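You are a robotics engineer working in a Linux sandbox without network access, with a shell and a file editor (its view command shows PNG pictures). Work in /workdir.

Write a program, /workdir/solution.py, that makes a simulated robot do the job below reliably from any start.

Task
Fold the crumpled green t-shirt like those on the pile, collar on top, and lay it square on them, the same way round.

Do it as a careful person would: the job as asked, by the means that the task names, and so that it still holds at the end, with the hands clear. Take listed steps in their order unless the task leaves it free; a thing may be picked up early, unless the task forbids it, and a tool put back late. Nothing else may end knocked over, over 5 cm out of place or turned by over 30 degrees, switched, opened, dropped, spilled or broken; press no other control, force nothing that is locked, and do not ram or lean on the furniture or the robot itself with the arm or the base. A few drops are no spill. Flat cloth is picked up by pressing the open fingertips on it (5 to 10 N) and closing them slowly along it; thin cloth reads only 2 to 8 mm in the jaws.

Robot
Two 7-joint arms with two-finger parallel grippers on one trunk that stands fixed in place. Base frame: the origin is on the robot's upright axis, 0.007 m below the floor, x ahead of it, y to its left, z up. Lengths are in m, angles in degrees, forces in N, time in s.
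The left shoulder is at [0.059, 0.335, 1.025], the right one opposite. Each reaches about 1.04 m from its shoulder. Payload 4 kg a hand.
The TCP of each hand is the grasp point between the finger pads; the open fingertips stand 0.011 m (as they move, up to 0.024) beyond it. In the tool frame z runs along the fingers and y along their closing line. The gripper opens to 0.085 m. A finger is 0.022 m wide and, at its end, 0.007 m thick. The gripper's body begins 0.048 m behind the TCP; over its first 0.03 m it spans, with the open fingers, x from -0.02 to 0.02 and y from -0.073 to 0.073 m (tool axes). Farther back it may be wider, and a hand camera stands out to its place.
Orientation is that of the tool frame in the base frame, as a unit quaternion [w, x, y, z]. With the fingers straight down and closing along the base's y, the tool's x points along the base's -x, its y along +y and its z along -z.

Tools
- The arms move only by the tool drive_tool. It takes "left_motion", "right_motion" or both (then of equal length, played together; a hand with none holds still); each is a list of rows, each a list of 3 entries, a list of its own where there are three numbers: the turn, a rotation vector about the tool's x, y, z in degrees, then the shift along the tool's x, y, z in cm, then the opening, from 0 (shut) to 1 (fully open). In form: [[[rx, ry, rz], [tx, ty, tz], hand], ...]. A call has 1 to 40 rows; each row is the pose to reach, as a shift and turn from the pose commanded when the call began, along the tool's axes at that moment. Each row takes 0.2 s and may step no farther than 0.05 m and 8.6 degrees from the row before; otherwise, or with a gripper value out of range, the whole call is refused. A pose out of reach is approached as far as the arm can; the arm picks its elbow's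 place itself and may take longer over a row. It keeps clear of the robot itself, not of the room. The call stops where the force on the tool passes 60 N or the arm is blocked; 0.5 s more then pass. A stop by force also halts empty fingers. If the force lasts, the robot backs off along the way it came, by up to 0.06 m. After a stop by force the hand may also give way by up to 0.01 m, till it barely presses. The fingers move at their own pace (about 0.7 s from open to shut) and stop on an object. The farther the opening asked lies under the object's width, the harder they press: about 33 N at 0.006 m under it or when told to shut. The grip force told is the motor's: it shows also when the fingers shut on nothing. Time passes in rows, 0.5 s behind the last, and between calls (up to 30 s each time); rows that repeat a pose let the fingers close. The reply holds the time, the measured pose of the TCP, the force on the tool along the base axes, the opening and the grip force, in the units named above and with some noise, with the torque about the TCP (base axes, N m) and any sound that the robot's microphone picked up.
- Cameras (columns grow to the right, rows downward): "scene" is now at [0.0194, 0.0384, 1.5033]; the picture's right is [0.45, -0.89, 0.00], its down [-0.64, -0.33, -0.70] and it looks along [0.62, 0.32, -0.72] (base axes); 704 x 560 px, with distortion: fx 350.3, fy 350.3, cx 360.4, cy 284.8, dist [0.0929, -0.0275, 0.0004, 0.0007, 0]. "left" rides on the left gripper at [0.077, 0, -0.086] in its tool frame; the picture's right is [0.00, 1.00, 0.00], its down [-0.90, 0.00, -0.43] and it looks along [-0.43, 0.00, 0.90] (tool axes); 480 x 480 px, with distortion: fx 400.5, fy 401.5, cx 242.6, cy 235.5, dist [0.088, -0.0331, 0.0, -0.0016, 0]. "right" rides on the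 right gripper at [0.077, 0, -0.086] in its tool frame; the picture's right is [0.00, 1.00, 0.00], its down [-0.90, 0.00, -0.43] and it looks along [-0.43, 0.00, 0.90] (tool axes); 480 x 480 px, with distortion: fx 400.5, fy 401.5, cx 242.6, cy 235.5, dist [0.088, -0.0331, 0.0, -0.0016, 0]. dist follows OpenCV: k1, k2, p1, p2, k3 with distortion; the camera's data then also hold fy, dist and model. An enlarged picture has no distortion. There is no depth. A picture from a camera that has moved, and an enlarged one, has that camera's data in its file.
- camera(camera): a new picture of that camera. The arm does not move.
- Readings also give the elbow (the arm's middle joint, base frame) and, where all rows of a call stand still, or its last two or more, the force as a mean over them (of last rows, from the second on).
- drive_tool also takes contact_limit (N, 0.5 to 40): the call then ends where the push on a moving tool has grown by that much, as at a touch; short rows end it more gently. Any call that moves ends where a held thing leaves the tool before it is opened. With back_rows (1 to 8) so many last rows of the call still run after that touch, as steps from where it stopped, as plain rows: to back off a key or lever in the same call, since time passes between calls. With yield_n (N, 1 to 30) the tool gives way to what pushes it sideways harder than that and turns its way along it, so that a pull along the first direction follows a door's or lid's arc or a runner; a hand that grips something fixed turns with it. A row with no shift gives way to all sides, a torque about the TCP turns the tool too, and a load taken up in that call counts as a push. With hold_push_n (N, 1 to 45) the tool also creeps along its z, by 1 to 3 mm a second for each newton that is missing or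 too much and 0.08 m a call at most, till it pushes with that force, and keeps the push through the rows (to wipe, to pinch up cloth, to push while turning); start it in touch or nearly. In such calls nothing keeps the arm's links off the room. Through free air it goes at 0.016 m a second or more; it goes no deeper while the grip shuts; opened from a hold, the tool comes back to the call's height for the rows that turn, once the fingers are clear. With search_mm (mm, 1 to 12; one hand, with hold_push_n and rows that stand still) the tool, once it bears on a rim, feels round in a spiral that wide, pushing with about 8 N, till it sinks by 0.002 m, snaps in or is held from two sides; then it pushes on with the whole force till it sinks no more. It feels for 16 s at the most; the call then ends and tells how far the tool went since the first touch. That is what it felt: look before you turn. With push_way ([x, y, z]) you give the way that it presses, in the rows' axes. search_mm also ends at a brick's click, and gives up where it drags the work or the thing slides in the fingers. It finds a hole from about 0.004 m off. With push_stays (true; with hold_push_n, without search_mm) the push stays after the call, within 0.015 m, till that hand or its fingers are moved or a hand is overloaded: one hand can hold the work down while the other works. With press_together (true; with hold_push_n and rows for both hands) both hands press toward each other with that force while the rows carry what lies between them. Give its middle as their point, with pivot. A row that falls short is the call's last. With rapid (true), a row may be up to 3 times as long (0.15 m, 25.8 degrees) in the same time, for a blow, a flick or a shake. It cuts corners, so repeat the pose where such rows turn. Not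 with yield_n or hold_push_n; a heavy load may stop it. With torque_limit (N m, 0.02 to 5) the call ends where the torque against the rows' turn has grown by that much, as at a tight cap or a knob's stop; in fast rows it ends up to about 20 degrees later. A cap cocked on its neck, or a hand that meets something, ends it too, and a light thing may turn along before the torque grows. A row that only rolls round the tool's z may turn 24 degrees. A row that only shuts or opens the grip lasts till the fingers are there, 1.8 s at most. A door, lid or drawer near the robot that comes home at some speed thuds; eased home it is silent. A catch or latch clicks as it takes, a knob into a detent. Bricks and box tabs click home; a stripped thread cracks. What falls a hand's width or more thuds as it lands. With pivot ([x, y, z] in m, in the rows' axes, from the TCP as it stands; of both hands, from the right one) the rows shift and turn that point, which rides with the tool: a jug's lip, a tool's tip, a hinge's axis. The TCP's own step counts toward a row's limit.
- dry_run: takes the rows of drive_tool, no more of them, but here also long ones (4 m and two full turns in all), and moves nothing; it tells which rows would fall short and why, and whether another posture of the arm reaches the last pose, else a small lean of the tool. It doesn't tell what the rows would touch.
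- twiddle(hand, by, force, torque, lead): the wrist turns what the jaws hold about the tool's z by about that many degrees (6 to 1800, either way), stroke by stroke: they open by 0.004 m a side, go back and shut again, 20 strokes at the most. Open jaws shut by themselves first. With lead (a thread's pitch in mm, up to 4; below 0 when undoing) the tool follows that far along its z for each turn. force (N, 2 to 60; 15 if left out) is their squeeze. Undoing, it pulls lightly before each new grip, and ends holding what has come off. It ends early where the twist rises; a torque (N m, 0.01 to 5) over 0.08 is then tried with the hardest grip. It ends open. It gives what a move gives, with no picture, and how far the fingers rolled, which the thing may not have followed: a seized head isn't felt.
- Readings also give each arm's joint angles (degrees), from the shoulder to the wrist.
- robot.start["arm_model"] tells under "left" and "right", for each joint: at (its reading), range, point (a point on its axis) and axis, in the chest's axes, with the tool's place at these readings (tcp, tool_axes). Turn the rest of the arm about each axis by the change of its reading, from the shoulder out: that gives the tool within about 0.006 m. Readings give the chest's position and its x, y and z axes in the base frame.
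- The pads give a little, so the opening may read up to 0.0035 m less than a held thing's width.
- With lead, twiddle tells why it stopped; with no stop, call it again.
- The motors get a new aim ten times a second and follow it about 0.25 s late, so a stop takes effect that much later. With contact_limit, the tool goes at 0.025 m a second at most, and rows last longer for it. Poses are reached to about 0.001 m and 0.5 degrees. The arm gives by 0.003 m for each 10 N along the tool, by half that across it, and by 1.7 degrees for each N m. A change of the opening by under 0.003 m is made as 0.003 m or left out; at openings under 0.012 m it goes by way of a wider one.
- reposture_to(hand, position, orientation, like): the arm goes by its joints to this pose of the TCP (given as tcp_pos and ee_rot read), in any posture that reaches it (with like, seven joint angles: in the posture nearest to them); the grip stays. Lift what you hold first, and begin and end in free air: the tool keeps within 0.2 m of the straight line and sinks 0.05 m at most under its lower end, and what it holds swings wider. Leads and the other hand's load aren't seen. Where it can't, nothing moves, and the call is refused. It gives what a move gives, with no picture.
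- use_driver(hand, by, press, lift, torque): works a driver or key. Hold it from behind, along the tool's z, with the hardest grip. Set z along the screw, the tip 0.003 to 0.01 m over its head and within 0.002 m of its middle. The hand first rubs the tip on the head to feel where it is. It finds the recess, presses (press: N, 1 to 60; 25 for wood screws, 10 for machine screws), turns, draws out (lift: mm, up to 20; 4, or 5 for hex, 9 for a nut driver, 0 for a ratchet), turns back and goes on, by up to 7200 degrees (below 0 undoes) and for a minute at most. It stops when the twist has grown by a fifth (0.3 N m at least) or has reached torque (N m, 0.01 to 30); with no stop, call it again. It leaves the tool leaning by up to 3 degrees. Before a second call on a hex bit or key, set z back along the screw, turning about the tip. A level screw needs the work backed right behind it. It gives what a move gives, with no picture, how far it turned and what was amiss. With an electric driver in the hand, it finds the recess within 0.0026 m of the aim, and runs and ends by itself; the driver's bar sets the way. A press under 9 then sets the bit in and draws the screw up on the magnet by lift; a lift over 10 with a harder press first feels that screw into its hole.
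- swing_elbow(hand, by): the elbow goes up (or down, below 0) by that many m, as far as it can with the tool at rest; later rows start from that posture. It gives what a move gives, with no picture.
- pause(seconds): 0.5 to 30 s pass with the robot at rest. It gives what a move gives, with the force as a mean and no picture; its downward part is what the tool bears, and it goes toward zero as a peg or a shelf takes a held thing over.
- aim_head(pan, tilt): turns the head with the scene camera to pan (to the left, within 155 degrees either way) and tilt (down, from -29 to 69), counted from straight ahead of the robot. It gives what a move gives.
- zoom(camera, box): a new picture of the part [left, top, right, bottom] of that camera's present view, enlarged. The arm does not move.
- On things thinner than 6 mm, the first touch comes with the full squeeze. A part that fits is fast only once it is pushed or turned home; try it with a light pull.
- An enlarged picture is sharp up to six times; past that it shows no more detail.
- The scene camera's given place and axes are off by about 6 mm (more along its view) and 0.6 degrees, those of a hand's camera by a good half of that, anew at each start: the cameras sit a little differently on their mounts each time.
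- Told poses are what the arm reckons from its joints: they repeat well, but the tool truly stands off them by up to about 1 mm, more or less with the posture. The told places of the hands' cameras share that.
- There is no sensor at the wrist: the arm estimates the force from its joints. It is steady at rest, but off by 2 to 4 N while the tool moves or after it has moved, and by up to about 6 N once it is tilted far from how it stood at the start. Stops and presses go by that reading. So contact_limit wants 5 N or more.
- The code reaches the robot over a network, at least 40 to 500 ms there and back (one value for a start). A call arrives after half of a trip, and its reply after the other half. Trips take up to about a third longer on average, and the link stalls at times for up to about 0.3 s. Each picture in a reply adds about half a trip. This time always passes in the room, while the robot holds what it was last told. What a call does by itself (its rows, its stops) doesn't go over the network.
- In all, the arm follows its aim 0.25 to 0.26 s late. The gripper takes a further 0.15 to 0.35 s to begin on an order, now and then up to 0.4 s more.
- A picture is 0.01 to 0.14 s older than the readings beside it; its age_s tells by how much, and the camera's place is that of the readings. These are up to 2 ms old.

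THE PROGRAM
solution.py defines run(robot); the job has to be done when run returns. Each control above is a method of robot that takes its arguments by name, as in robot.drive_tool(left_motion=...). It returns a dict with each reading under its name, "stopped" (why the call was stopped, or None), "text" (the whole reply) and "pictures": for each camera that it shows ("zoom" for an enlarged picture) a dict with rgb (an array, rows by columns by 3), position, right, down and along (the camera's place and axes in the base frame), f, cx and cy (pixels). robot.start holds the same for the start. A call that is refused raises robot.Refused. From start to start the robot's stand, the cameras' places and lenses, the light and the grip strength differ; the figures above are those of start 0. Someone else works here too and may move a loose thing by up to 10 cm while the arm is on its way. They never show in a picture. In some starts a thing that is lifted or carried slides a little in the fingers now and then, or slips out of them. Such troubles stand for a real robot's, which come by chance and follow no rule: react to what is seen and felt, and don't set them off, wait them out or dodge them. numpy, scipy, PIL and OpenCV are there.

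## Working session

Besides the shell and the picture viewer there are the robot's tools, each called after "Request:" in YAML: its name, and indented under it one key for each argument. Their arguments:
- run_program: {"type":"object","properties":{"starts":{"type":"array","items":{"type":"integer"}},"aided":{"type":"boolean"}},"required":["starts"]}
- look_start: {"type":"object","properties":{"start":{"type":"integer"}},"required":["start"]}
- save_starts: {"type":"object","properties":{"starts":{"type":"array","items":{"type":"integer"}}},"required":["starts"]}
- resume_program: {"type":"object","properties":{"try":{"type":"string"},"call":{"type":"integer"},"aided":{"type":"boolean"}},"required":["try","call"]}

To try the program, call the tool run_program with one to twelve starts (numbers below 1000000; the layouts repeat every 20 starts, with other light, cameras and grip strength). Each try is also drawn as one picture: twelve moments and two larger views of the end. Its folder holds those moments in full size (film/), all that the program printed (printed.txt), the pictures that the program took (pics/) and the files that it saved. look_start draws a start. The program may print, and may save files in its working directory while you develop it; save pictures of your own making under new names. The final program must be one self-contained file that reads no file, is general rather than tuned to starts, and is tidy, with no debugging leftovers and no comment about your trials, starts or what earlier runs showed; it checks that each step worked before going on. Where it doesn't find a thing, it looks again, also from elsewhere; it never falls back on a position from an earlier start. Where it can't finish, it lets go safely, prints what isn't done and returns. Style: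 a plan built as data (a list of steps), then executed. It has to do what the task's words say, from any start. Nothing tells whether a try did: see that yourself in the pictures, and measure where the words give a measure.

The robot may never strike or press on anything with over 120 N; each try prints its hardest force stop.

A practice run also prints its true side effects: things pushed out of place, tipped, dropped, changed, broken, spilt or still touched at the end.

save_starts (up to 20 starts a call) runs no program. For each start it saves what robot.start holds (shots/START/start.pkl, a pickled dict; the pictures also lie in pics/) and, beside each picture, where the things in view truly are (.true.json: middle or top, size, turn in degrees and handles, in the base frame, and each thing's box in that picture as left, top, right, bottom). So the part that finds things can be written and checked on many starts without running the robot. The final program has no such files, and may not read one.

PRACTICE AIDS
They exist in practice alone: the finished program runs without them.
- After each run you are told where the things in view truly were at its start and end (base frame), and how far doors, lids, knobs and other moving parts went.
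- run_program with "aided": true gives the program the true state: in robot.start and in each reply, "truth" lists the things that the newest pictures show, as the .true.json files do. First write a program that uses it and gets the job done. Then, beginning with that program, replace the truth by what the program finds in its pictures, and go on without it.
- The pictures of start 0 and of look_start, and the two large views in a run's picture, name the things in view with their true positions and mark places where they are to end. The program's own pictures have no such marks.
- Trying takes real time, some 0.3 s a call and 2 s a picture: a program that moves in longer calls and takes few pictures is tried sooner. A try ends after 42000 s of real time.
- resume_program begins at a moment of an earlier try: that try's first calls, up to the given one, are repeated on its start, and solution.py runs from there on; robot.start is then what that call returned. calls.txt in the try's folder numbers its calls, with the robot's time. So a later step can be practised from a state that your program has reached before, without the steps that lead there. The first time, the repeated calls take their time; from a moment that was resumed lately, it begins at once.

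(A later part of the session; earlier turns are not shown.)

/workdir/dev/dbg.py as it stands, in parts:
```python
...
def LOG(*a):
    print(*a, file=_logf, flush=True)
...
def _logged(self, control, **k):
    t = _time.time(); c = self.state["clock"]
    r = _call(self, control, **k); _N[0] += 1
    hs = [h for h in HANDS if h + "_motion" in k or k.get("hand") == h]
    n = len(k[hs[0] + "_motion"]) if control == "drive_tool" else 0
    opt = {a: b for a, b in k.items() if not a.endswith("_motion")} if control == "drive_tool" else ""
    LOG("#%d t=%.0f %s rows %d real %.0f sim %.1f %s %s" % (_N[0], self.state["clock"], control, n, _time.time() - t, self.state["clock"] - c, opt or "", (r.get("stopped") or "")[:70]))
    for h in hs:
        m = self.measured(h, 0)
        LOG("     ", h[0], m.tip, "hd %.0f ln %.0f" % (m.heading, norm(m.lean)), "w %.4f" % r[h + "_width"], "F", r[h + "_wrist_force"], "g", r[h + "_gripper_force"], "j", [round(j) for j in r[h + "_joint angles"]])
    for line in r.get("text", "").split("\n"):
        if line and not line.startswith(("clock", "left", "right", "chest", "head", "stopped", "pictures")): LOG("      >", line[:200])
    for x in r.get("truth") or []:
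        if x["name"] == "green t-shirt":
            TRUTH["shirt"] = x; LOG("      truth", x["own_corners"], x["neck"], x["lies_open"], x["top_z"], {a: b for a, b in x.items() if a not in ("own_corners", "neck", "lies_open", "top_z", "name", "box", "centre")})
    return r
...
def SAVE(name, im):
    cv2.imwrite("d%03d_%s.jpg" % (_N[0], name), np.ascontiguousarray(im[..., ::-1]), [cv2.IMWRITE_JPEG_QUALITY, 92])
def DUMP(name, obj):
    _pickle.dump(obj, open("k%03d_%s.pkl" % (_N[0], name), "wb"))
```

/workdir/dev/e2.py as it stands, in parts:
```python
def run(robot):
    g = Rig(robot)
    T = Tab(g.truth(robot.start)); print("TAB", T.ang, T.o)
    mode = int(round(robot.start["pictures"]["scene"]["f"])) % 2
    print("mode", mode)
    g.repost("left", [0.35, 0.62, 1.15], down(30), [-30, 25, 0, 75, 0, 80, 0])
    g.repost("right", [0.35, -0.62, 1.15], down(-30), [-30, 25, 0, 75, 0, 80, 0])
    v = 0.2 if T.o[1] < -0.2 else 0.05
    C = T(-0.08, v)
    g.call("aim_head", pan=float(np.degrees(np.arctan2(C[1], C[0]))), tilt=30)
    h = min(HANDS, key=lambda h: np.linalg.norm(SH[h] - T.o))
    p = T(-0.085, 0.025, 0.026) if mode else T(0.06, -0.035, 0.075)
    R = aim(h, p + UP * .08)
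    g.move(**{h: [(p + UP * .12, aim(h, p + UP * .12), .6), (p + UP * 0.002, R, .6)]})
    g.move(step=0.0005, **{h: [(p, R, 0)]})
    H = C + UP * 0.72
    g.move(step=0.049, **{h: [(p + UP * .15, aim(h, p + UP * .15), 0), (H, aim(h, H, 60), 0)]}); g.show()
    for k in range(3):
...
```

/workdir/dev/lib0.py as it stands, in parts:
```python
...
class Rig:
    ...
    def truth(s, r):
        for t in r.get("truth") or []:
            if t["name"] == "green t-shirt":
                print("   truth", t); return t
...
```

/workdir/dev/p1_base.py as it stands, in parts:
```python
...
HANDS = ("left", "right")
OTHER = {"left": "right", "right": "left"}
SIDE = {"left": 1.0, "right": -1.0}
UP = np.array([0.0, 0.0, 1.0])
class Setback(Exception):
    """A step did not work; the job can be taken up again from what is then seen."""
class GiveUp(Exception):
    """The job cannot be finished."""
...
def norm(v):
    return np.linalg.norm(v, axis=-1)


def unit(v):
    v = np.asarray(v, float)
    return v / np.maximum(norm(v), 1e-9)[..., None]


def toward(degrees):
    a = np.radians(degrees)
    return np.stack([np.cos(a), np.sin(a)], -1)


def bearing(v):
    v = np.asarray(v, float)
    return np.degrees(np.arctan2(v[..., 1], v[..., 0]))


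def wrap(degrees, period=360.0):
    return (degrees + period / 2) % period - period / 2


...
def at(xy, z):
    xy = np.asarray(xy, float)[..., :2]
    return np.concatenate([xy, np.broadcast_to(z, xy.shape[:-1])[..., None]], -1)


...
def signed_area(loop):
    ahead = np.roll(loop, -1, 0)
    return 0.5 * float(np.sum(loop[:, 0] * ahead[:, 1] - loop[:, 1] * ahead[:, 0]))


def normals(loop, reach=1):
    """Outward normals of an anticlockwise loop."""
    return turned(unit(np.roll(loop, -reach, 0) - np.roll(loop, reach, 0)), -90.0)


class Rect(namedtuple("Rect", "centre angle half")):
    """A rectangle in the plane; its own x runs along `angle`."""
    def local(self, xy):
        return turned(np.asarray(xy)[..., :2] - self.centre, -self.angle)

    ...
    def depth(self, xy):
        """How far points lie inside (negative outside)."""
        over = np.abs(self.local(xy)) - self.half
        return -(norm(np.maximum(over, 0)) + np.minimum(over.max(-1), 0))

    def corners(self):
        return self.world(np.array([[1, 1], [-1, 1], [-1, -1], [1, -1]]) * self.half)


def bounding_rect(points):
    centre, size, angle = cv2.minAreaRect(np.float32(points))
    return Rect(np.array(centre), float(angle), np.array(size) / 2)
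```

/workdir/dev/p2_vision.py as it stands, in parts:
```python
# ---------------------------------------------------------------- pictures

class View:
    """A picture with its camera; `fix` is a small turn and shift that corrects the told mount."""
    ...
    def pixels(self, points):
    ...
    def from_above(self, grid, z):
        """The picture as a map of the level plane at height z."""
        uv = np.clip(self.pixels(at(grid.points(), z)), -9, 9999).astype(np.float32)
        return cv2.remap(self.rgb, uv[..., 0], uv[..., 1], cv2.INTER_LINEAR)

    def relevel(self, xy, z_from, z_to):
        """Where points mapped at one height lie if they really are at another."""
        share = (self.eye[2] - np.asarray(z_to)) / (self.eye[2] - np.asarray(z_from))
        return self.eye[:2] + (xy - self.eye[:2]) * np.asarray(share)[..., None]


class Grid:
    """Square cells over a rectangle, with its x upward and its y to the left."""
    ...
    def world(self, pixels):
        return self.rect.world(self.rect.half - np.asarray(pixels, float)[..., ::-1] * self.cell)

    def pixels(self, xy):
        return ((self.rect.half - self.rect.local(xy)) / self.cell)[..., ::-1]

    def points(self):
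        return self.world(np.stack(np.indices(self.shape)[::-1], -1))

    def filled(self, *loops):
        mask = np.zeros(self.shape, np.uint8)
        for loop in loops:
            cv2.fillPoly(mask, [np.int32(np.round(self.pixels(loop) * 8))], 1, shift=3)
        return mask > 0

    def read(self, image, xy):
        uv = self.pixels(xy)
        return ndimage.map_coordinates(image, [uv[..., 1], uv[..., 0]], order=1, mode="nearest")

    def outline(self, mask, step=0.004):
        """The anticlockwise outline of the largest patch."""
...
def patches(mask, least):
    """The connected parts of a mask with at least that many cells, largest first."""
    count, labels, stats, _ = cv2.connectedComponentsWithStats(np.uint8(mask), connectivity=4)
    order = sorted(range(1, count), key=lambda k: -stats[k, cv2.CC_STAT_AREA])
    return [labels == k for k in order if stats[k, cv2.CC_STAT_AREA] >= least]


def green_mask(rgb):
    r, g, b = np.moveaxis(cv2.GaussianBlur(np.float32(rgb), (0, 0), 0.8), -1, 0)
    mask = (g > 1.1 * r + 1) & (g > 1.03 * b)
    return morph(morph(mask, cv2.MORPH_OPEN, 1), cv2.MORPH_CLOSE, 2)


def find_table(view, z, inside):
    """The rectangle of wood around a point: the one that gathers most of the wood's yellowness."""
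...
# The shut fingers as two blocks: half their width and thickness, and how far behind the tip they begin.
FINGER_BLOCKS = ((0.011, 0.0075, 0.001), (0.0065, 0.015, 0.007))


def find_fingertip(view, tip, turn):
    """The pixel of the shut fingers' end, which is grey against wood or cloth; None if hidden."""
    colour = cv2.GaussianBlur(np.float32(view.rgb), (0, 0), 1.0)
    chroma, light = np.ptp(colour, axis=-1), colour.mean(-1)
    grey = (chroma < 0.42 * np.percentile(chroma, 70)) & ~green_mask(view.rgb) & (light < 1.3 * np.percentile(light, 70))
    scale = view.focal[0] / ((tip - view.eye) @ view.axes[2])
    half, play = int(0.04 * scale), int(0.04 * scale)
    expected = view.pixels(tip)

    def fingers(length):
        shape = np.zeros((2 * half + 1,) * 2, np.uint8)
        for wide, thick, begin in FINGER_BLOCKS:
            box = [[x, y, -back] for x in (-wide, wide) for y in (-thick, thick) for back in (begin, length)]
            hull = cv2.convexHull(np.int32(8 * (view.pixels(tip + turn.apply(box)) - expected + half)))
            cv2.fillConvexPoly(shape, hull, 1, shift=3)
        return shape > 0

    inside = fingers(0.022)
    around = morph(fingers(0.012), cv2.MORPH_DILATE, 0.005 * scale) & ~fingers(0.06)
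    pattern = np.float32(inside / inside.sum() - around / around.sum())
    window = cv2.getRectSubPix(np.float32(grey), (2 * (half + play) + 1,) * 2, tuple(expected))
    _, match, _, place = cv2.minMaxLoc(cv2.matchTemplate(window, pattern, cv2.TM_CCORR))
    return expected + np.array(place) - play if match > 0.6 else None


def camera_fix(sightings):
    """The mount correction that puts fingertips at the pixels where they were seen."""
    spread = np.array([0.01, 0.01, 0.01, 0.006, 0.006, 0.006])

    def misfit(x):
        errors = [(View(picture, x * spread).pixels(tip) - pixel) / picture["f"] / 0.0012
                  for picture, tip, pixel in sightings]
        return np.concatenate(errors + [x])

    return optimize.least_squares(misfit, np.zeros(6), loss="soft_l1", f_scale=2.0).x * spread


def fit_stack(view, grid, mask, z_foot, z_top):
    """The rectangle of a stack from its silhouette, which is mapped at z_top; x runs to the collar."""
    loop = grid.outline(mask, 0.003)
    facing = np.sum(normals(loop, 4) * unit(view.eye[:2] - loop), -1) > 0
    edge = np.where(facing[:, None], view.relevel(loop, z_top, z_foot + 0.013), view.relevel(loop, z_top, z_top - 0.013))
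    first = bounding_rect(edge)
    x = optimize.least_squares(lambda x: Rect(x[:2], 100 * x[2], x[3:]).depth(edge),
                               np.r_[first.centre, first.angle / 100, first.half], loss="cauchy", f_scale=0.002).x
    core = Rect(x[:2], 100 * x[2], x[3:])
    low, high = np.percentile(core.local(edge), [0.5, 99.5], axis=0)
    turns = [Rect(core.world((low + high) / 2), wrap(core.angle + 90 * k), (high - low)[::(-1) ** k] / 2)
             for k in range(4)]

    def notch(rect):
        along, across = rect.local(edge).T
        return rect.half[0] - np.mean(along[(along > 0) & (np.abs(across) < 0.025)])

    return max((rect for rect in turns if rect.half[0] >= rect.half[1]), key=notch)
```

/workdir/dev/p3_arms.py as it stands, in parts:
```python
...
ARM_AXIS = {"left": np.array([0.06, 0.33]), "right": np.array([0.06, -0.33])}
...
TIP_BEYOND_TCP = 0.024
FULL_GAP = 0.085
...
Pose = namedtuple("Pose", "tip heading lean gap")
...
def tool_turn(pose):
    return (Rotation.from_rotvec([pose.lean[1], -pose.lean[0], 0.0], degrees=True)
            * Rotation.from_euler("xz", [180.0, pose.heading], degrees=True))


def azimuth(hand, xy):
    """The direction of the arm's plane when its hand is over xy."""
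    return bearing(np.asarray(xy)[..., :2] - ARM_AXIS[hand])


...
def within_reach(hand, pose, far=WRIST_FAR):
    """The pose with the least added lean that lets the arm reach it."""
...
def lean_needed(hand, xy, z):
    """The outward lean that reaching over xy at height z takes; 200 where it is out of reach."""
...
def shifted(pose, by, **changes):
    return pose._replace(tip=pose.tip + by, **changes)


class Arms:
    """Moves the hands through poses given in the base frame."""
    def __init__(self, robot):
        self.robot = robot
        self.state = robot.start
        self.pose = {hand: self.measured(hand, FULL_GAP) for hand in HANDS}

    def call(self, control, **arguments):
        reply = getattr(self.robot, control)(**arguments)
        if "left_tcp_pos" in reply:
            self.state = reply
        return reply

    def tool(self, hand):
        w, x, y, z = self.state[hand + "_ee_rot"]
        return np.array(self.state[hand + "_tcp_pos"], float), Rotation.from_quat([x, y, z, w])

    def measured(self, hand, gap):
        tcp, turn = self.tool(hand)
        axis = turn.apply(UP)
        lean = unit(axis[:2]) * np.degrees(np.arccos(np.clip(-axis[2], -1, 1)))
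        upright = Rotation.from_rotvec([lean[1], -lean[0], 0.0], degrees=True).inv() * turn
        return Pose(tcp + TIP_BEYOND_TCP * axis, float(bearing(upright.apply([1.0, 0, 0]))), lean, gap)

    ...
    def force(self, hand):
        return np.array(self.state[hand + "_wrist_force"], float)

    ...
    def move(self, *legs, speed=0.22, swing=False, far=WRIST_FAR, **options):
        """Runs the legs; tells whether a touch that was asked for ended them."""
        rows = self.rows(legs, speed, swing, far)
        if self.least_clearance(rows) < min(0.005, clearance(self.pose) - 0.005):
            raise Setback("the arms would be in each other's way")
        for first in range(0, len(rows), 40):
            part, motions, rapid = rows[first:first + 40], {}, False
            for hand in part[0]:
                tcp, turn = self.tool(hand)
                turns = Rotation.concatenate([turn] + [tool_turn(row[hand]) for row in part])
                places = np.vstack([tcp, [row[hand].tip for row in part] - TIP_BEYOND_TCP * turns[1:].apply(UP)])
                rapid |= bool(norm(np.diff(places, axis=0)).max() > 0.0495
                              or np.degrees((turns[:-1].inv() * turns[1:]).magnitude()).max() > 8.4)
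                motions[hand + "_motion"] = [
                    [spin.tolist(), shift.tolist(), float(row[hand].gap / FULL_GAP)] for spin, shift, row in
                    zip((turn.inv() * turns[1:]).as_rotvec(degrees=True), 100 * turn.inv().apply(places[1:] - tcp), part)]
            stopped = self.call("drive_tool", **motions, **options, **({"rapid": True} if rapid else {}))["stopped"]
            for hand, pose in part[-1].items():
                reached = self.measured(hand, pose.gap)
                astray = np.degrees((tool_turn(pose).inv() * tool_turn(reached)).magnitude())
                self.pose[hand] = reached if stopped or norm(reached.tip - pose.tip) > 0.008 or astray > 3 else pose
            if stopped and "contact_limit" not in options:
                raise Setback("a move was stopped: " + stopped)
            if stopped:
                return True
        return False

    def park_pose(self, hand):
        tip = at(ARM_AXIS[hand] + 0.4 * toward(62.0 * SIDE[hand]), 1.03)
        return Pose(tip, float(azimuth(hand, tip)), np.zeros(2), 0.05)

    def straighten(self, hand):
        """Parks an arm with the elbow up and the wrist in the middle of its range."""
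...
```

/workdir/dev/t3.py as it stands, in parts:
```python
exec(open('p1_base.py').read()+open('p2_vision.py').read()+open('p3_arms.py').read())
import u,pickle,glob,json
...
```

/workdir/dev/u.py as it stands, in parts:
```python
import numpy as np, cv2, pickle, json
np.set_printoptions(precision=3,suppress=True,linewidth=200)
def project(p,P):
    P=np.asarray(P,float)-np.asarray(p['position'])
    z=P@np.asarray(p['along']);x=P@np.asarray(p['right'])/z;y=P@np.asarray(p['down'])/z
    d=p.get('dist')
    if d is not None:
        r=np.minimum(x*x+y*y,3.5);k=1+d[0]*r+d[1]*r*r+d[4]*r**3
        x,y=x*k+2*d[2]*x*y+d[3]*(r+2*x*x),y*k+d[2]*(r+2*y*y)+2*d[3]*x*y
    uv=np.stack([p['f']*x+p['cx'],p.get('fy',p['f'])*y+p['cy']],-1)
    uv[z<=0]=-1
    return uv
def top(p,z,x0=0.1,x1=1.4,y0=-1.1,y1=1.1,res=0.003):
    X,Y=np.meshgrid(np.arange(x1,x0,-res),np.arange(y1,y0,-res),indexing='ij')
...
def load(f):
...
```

```bash
cd /workdir/dev; python3 - <<'E'
s=open('p2_vision.py').read()
s=s.replace("(0.0065, 0.015, 0.007)","(0.0065, 0.0135, 0.007)").replace("z_top - 0.013","z_top - 0.016").replace("z_foot + 0.013","z_foot + 0.011")
open('p2_vision.py','w').write(s)
s=open('p3_arms.py').read()
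s=s.replace("""        self.pose = {hand: self.measured(hand, FULL_GAP) for hand in HANDS}
""","""        self.pose = {hand: self.measured(hand, FULL_GAP) for hand in HANDS}
""")
s=s.replace("""                tcp, turn = self.tool(hand)
                turns = Rotation.concatenate([turn] + [tool_turn(row[hand]) for row in part])
                places = np.vstack([tcp, [row[hand].tip for row in part] - TIP_BEYOND_TCP * turns[1:].apply(UP)])
""","""                poses = [self.pose[hand]] + [row[hand] for row in part]
                turns = Rotation.concatenate([tool_turn(pose) for pose in poses])
                places = [pose.tip for pose in poses] - TIP_BEYOND_TCP * turns.apply(UP)
                tcp, turn = places[0], turns[0]
""")
s=s.replace("""                self.pose[hand] = reached if stopped or norm(reached.tip - pose.tip) > 0.008 or astray > 3 else pose
""","""                short = (norm(reached.tip - pose.tip) > 0.012 or astray > 4) and norm(self.force(hand)) < 8
                self.pose[hand] = reached if stopped or short else pose
""")
open('p3_arms.py','w').write(s)
s=open('dbg.py').read()
s=s.replace('''if x["name"] == "green t-shirt":''','''if x["name"] == "green t-shirt" and control in ("zoom", "camera"):''').replace('''{a: b for a, b in x.items() if a not in ("own_corners", "neck", "lies_open", "top_z", "name", "box", "centre")}''','''{a: b for a, b in x.items() if a not in ("own_corners", "neck", "lies_open", "top_z", "name", "box", "centre", "corners")} or ""''')
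s=s.replace('''"pictures")): LOG''','''"pictures", "taken")) and "of its own" not in line: LOG''')
s+='''
_move = Arms.move
def _moved(self, *legs, **k):
    r = _move(self, *legs, **k)
    e = {h[0]: np.round(1000 * (self.measured(h, 0).tip - self.pose[h].tip)) for h in HANDS}
    if max(norm(v) for v in e.values()) > 3: LOG("      err mm", e)
    return r
Arms.move = _moved
import os as _os, re as _re
START = int((_re.findall(r"start(\\d+)", _os.getcwd()) or [0])[-1])
'''
open('dbg.py','w').write(s)
E
cat > p4_cell.py <<'E'
# ---------------------------------------------------------------- the workplace and basic skills

FREE, CARRY, GENTLE = 0.5, 0.22, 0.1
USUAL_TABLE_HEIGHT = 0.75
PINCH_GAP = 0.045

Sight = namedtuple("Sight", "view grid image mask outline")


def tip_shortening(gap):
    """How much less far open fingers reach than shut ones."""
    return 0.0572 * (1 - np.sqrt(1 - (max(gap / 2 - 0.005, 0) / 0.0572) ** 2))


def corner_drop(pose):
    """How far the lowest corner of leaning fingers lies under the middle of their end."""
    return 0.011 * np.sin(np.radians(norm(pose.lean)))


class Bench:
    """The table with the pile on it, and what the hands can do there."""

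    def __init__(self, robot):
        self.arms = Arms(robot)
        self.fix = np.zeros(6)
        self.sightings = []
        self.z = USUAL_TABLE_HEIGHT
        self.wide = self.table = self.pile = self.pile_top = None

    # -- looking

    def zoom(self, points, margin=6):
        uv = View(self.wide, self.fix).pixels(points)
        size = self.wide["rgb"].shape[1::-1]
        box = np.r_[np.maximum(uv.min(0) - margin, 0), np.minimum(uv.max(0) + margin, size)]
        return self.arms.call("zoom", camera="scene", box=[int(v) for v in box])["pictures"]["zoom"]

    def pile_shadow(self, view):
        """The part of the table that the pile hides."""
        rim = self.pile._replace(half=self.pile.half + 0.012).corners()
        return cv2.convexHull(np.float32(np.vstack([rim, view.relevel(rim, self.pile_top, self.z)])))[:, 0]

    def look(self, around=None):
        """The shirt on the table, seen closely where it is expected and else on the whole table."""
        whole = self.table._replace(half=self.table.half + 0.03)
        areas = [whole]
        if around is not None:
            spots = self.table.local(around)
            low, high = spots.min(0) - 0.06, spots.max(0) + 0.06
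            areas.insert(0, Rect(self.table.world((low + high) / 2), self.table.angle, (high - low) / 2))
        for area in areas:
            view, grid = View(self.zoom(at(area.corners(), self.z)), self.fix), Grid(area, 0.0015)
            image = view.from_above(grid, self.z + 0.004)
            found = patches(green_mask(image) & ~grid.filled(self.pile_shadow(view)), 0.01 / grid.cell ** 2)
            if found and (area is whole or found[0][2:-2, 2:-2].sum() == found[0].sum()):
                return Sight(view, grid, image, found[0], grid.outline(found[0]))
        raise Setback("the shirt is not to be seen on the table")

    # -- getting to know the place

    def green_things(self):
        self.wide = self.arms.call("camera", camera="scene")["pictures"]["scene"]
        grid = Grid(Rect(np.array([0.7, 0.0]), 0.0, np.array([0.6, 1.1])), 0.004)
        image = View(self.wide).from_above(grid, self.z + 0.02)
        masks = patches(ndimage.binary_fill_holes(green_mask(image)), 0.015 / grid.cell ** 2)[:2]
        loops = [grid.outline(mask) for mask in masks]
        return sorted(loops, key=lambda loop: signed_area(loop) / np.prod(bounding_rect(loop).half))

    def survey(self):
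        """Finds heap, pile and table, feels their heights and trues the camera on the fingertips."""
        for hand in HANDS:
            self.arms.straighten(hand)
        for pan in (None, 0, 35, -35):
            if pan is not None:
                self.arms.call("aim_head", pan=pan, tilt=45)
            things = self.green_things()
            if len(things) == 2:
                break
        else:
            raise GiveUp("the crumpled shirt and the pile were not both found")
        heap, pile = (loop.mean(0) for loop in things)
        self.table = find_table(View(self.wide), self.z, heap)
        spots = Grid(self.table, 0.02).points().reshape(-1, 2)
        spots = spots[(self.table.depth(spots) > 0.07) & (cKDTree(np.vstack(things)).query(spots)[0] > 0.09)]
        poses = {}
        for hand in HANDS:
            wish = heap + (0.1 + 0.25 * SIDE[hand] * np.sign((heap - pile)[1])) * unit(heap - pile)
            cost = lean_needed(hand, spots, self.z) + 60 * norm(spots - wish) + 30 * norm(spots)
            poses[hand] = self.easy_pose(hand, spots[np.argmin(cost)], self.z + 0.04, gap=0.0)
        self.arms.move({hand: shifted(pose, 0.12 * UP) for hand, pose in poses.items()}, poses, speed=FREE, swing=True)
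        self.z = float(np.mean([self.feel_height(hand) for hand in HANDS]))
        hand = min(HANDS, key=lambda h: norm(pile - ARM_AXIS[h]))
        self.park(OTHER[hand])
        spot = View(self.wide).relevel(pile, USUAL_TABLE_HEIGHT, self.z) + 0.03 * unit(ARM_AXIS[hand] - pile)
        self.go({hand: self.easy_pose(hand, spot, self.z + 0.09, gap=0.0)})
        self.pile_top = self.feel_height(hand)
        self.park()
        if not self.sightings:
            raise GiveUp("the fingertips could not be seen to true the camera")
        self.fix = camera_fix(self.sightings)
        self.table = find_table(View(self.wide, self.fix), self.z, heap)
        self.find_pile(pile)

    def feel_height(self, hand):
        arms = self.arms
        if not arms.move({hand: shifted(arms.pose[hand], -0.16 * UP)}, speed=0.025, contact_limit=6):
            raise GiveUp("no surface was felt under the fingers")
        touch = arms.pose[hand]
        arms.move({hand: shifted(touch, 0.02 * UP)}, {"rows": 2})
        now = arms.measured(hand, 0.0)
        picture = self.zoom(now.tip[None], 45)
        pixel = find_fingertip(View(picture), now.tip, tool_turn(now))
        if pixel is not None:
            self.sightings.append((picture, now.tip, pixel))
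        return touch.tip[2] - corner_drop(touch)

    def find_pile(self, near):
        grid = Grid(Rect(near, self.table.angle, np.array([0.26, 0.26])), 0.0015)
        view = View(self.zoom(at(near + 0.26 * toward(np.arange(0.0, 360, 30)), self.pile_top)), self.fix)
        found = patches(green_mask(view.from_above(grid, self.pile_top)), 0.02 / grid.cell ** 2)
        if not found:
            raise GiveUp("the pile is not to be seen")
        mask = min(found, key=lambda m: norm(grid.points()[m].mean(0) - near))
        self.pile = fit_stack(view, grid, mask, self.z, self.pile_top)

    # -- moving

    def easy_pose(self, hand, xy, z, gap=PINCH_GAP):
        return within_reach(hand, Pose(at(xy, z), float(azimuth(hand, xy)), np.zeros(2), gap))

    def raised(self, pose, height=0.13):
        return shifted(pose, max(self.z + height - pose.tip[2], 0.0) * UP)

    def go(self, poses):
        """Takes empty hands to poses, over everything on the table."""
        self.arms.move({hand: self.raised(self.arms.pose[hand]) for hand in poses},
                       {hand: self.raised(pose) for hand, pose in poses.items()},
                       {**poses, "speed": CARRY}, speed=FREE, swing=True)

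    def park(self, *hands):
        away = {hand: self.arms.park_pose(hand) for hand in hands or HANDS}
        away = {hand: pose for hand, pose in away.items() if norm(pose.tip - self.arms.pose[hand].tip) > 0.03}
        if away:
            self.go(away)

    def room(self, xy):
        """How far points lie from the table's edge and from the pile."""
        return np.minimum(self.table.depth(xy), -self.pile.depth(xy))

    # -- handling cloth

    def pinch(self, poses):
        """Presses the open fingertips on the cloth and shuts them along it."""
        arms = self.arms
        level = {hand: shifted(pose, corner_drop(pose) * UP) for hand, pose in poses.items()}
        self.go({hand: shifted(pose, 0.015 * UP) for hand, pose in level.items()})
        if VAR["push"]:
            arms.move({hand: shifted(pose, 0.002 * UP) for hand, pose in level.items()}, speed=0.04)
            arms.move({"rows": 2, **{hand: arms.pose[hand] for hand in poses}}, {hand: arms.pose[hand]._replace(gap=0.0) for hand in poses}, hold_push_n=7)
            for hand in poses:
                arms.pose[hand] = arms.measured(hand, 0.0)
        else:
            arms.move({hand: shifted(pose, (VAR["dz"] - tip_shortening(pose.gap)) * UP) for hand, pose in level.items()}, speed=0.04)
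            arms.move(*[{hand: shifted(arms.pose[hand], 0.001 * k * UP, gap=pose.gap * share) for hand, pose in level.items()}
                        for k, share in ((-1, 0.75), (0, 0.5), (1, 0.25), (2, 0.0), (3, 0.0))])

    def let_go(self, *hands):
        arms = self.arms
        opened = {hand: shifted(arms.pose[hand], 0.005 * UP, gap=0.04) for hand in hands}
        arms.move({**opened, "rows": 5}, {hand: shifted(pose, 0.05 * UP) for hand, pose in opened.items()}, speed=GENTLE)


E
cat > e4.py <<'E'

VAR = {}
def lane(b):
    mids = Grid(b.table, 0.02).points().reshape(-1, 1, 2)
    d = 0.27 * toward(np.arange(30., 151, 5))
    ends = {h: mids + SIDE[h] * d for h in HANDS}
    cost = 0
    for h in HANDS:
        cost = cost + lean_needed(h, ends[h], b.z) + 0.4 * lean_needed(h, mids - 0.7 * SIDE[h] * d, b.z + 0.54) + 1000 * np.maximum(0.12 - b.room(ends[h]), 0) + 300 * np.maximum(0.42 - norm(ends[h] - ARM_AXIS[h]), 0)
    i = np.unravel_index(np.argmin(cost), cost.shape)
    return {h: ends[h][i] for h in HANDS}

def sharpest(loop, k=8):
    return np.sum((loop - (np.roll(loop, k, 0) + np.roll(loop, -k, 0)) / 2) * normals(loop, k), -1)

def inward(s, p, d):
    pts = s.grid.points()[s.mask]; c = pts[norm(pts - p) < 0.05].mean(0)
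    return p + d * unit(c - p)

def drape1(b, h, ends):
    A = ends[OTHER[h]] + 0.08 * unit(ends[h] - ends[OTHER[h]])
    P = lambda xy, z: Pose(at(xy, b.z + z), float(azimuth(h, xy)), np.zeros(2), 0.)
    b.arms.move({h: shifted(b.arms.pose[h], 0.04 * UP), "speed": GENTLE}, {h: P(A, 0.55)}, {"rows": 2}, {h: P(A, 0.48)}, {h: P(ends[h], 0.04)})

def spread(b, sep, length, side=None):
    arms = b.arms
    mids = Grid(b.table, 0.02).points().reshape(-1, 1, 1, 2)
    ang = np.arange(30., 151, 5)[:, None] + np.zeros(2); sg = np.array([1., -1.]) if side is None else np.array([side, side])
    d = toward(ang); n = toward(ang - 90 * sg)
    cost = 0.1 * np.abs(ang - 90)
    for h in HANDS:
        e = mids + SIDE[h] * d * sep / 2; w = mids + SIDE[h] * d * 0.2
        cost = cost + lean_needed(h, e, b.z) + 0.4 * lean_needed(h, e + n * length, b.z + length) + 300 * np.maximum(0.4 - norm(e - ARM_AXIS[h]), 0)
        cost = cost + 1000 * (np.maximum(0.07 - b.room(e), 0) + np.maximum(0.04 - b.room(w + n * length), 0) + np.maximum(0.04 - b.room(w + n * length / 2), 0))
    i, j, k = np.unravel_index(np.argmin(cost), cost.shape)
    m, d, n = mids[i, 0, 0], d[j, k], n[j, k]
    LOG("spread", b.table.local(m), ang[j, k], sg[k], cost.min())
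    now = dict(arms.pose); turn = wrap(ang[j, k] - bearing(now["left"].tip - now["right"].tip))
    P = lambda off, z: {h: Pose(at(m + SIDE[h] * d * sep / 2 + n * off, b.z + z), now[h].heading + turn, np.zeros(2), 0.) for h in HANDS}
    arms.move({**{h: shifted(now[h], 0.04 * UP) for h in HANDS}, "speed": GENTLE}, P(length, length + 0.08))
    SAVE("air", View(b.zoom(np.array([p.tip for p in P(length, length + .15).values()] + [p.tip for p in P(length, -.03).values()]), 30)).rgb)
    arms.move(P(length, length - 0.04), P(0.02, 0.03), P(0, 0.015), speed=0.18)
    b.let_go(*HANDS); b.park()
    s = b.look(np.array([m + a * d * .25 + n * c for a in (-1, 1) for c in (-.04, length)])); SAVE("spread", s.image); DUMP("spread", (s.view.picture, b.fix, tuple(s.grid.rect), b.z, TRUTH))
    return s

def run(robot):
    k = [0, 1, 2, 3, 5, 7, 10, 12, 13, 14, 15, 19].index(START)
    VAR.update(push=k % 3 == 0, dz=0.001 if k % 3 == 1 else 0.0025); LOG(VAR)
    b = Bench(robot); b.survey(); arms = b.arms
    LOG("survey", b.z, b.pile_top, b.pile, b.table, len(b.sightings))
    ends = lane(b); LOG("lane", [b.table.local(e) for e in ends.values()])
    s = b.look(); SAVE("heap", s.image)
    q = inward(s, s.outline[np.argmax(sharpest(s.outline) * (np.sum(normals(s.outline, 8) * -unit(s.outline), -1) > 0))], 0.015)
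    h = min(HANDS, key=lambda h: norm(q - ARM_AXIS[h]))
    for i in range(2):
        b.pinch({h: b.easy_pose(h, q, b.z)})
        if i: b.let_go(OTHER[h]); b.park(OTHER[h])
        drape1(b, h, ends)
        s = b.look(np.array(list(ends.values())) + [[.07, .07], [-.07, -.07]]); SAVE("rope", s.image)
        d = norm(s.outline - arms.pose[h].tip[:2]); LOG("rope length", d.max(), d.min())
        q = inward(s, s.outline[np.argmax(d)], 0.02); h = OTHER[h]
    b.pinch({h: b.easy_pose(h, q, b.z)})
    s = spread(b, norm(arms.pose["left"].tip - arms.pose["right"].tip) + 0.005, 0.3)
    for idx, sep, length in (((2, 3), 0.39, 0.32), ((0, 1), 0.235, 0.38)):
        t = TRUTH["shirt"]; qs = [np.array(t["own_corners"][i][:2]) for i in idx]
        qs = sorted([inward(s, q, 0.02) for q in qs], key=lambda q: -q[1])
        b.pinch({h: b.easy_pose(h, q, b.z) for h, q in zip(HANDS, qs)})
        s = spread(b, sep, length)
E
cat p1_base.py p2_vision.py p3_arms.py p4_cell.py dbg.py e4.py > ../solution.py
cat > fake.py <<'E'
"""A kinematic stand-in for catching plain code errors offline: still pictures, no cloth."""
import numpy as np, pickle, glob, cv2, json, os, sys, runpy
from scipy.spatial.transform import Rotation as R
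import u
class Fake:
    class Refused(Exception): pass
    def __init__(s, n):
        s.start = pickle.load(open(f'/workdir/shots/{n}/start.pkl', 'rb')); s.st = {k: v for k, v in s.start.items() if k != 'pictures'}; s.st['text'] = ''
        s.D = pickle.load(open(glob.glob(f'/workdir/runs/006_start{n}/k*cal.pkl')[0], 'rb'))
        s.truth = json.load(open(f'/workdir/shots/{n}/pics/000_scene.true.json'))['things']; s.z = s.truth[0]['neck'][2] - .003; s.k = 0; s.touch = 0
    def rep(s, **k): return {**s.st, 'truth': s.truth, **k}
    def reposture_to(s, hand, position, orientation, like=None):
        s.st[hand + '_tcp_pos'] = position; s.st[hand + '_ee_rot'] = orientation; return s.rep()
    def camera(s, camera): return s.rep(pictures={'scene': s.D['wide']})
    def pause(s, seconds): return s.rep()
    def zoom(s, camera, box):
        if s.k < 3 and box[2] - box[0] < 95: s.k += 1; return s.rep(pictures={'zoom': s.D['tips'][s.k - 1][1]})
        return s.rep(pictures={'zoom': s.D['wide']})
    def drive_tool(s, rapid=False, contact_limit=None, **k):
        json.dumps(k); stop = None
        for h in ('left', 'right'):
            if h + '_motion' not in k: continue
            w, x, y, z = s.st[h + '_ee_rot']; R0 = R.from_quat([x, y, z, w]); p0 = np.array(s.st[h + '_tcp_pos']); pr, Rr = p0, R0
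            assert 1 <= len(k[h + '_motion']) <= 40
            for r, t, g in k[h + '_motion']:
                p = p0 + R0.apply(t) / 100; Q = R0 * R.from_rotvec(r, degrees=True); f = 3 if rapid else 1
                if np.linalg.norm(p - pr) > .05 * f or np.degrees((Rr.inv() * Q).magnitude()) > 8.6 * f or not 0 <= g <= 1: raise s.Refused('row')
                pr, Rr = p, Q
                if contact_limit and p[2] < s.z + .026 + (.04 if s.touch == 2 else 0): stop = 'touch'; s.touch += 1; break
            x, y, z, w = Q.as_quat(); s.st[h + '_ee_rot'] = [w, x, y, z]; s.st[h + '_tcp_pos'] = p.tolist(); s.st[h + '_width'] = max(g * .085, .004); n = len(k[h + '_motion'])
        s.st['clock'] += .2 * n + .7
        return s.rep(stopped=stop)
if __name__ == '__main__':
    for n in sys.argv[1:]:
        os.makedirs(f'/tmp/fake_start{n}', exist_ok=True); os.chdir(f'/tmp/fake_start{n}')
        g = {}; exec(compile(open('/workdir/solution.py').read(), '/workdir/solution.py', 'exec'), g)
        g['camera_fix'] = lambda s: np.zeros(6); g['find_fingertip'] = lambda *a: np.zeros(2)
        f = Fake(int(n))
        try: g['run'](f); print(n, 'ok', f.st['clock'])
        except (g['Setback'], g['GiveUp']) as e: print(n, repr(e), f.st['clock'])
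E
python3 fake.py 0 1 14 7; grep -E "lane|spread|survey" /tmp/fake_start*/log.txt
```

```text
0 Setback("the arms would be in each other's way") 75.49999999999997
1 Setback("the arms would be in each other's way") 49.2
14 Setback("the arms would be in each other's way") 85.1
7 Setback("the arms would be in each other's way") 88.9
/tmp/fake_start0/log.txt:survey 0.7437627692011088 0.7867659087780535 Rect(centre=array([0.972, 0.036]), angle=np.float64(46.78449617125395), half=array([0.107, 0.09 ])) Rect(centre=array([0.755, 0.398]), angle=np.float64(47.0), half=array([0.312, 0.632])) 3
/tmp/fake_start0/log.txt:lane [array([-0.115,  0.5  ]), array([-0.181, -0.036])]
/tmp/fake_start0/log.txt:spread [-0.108  0.012] 35.0 -1.0 39.02141537416937
/tmp/fake_start1/log.txt:survey 0.735 0.7749999999999999 Rect(centre=array([ 0.676, -0.71 ]), angle=np.float64(-2.6779667705965267), half=array([0.108, 0.089])) Rect(centre=array([ 0.81 , -0.303]), angle=np.float64(-3.0), half=array([0.308, 0.628])) 3
/tmp/fake_start1/log.txt:lane [array([-0.186,  0.498]), array([-0.158, -0.042])]
/tmp/fake_start14/log.txt:survey 0.75 0.79 Rect(centre=array([ 0.704, -0.441]), angle=np.float64(1.2371159329707098), half=array([0.11 , 0.089])) Rect(centre=array([ 0.81 , -0.037]), angle=np.float64(0.0), half=array([0.312, 0.628])) 3
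/tmp/fake_start14/log.txt:lane [array([-0.188,  0.378]), array([-0.188, -0.162])]
/tmp/fake_start14/log.txt:spread [0.032 0.028] 90.0 -1.0 26.145157323929233
/tmp/fake_start7/log.txt:survey 0.7286229099777006 0.7746122374905218 Rect(centre=array([ 1.061, -0.149]), angle=np.float64(39.5406394852273), half=array([0.111, 0.094])) Rect(centre=array([0.877, 0.242]), angle=np.float64(40.0), half=array([0.308, 0.636])) 3
/tmp/fake_start7/log.txt:lane [array([-0.128,  0.505]), array([-0.176, -0.033])]
/tmp/fake_start7/log.txt:spread [-0.132  0.336] 65.0 1.0 44.24295048581058
```

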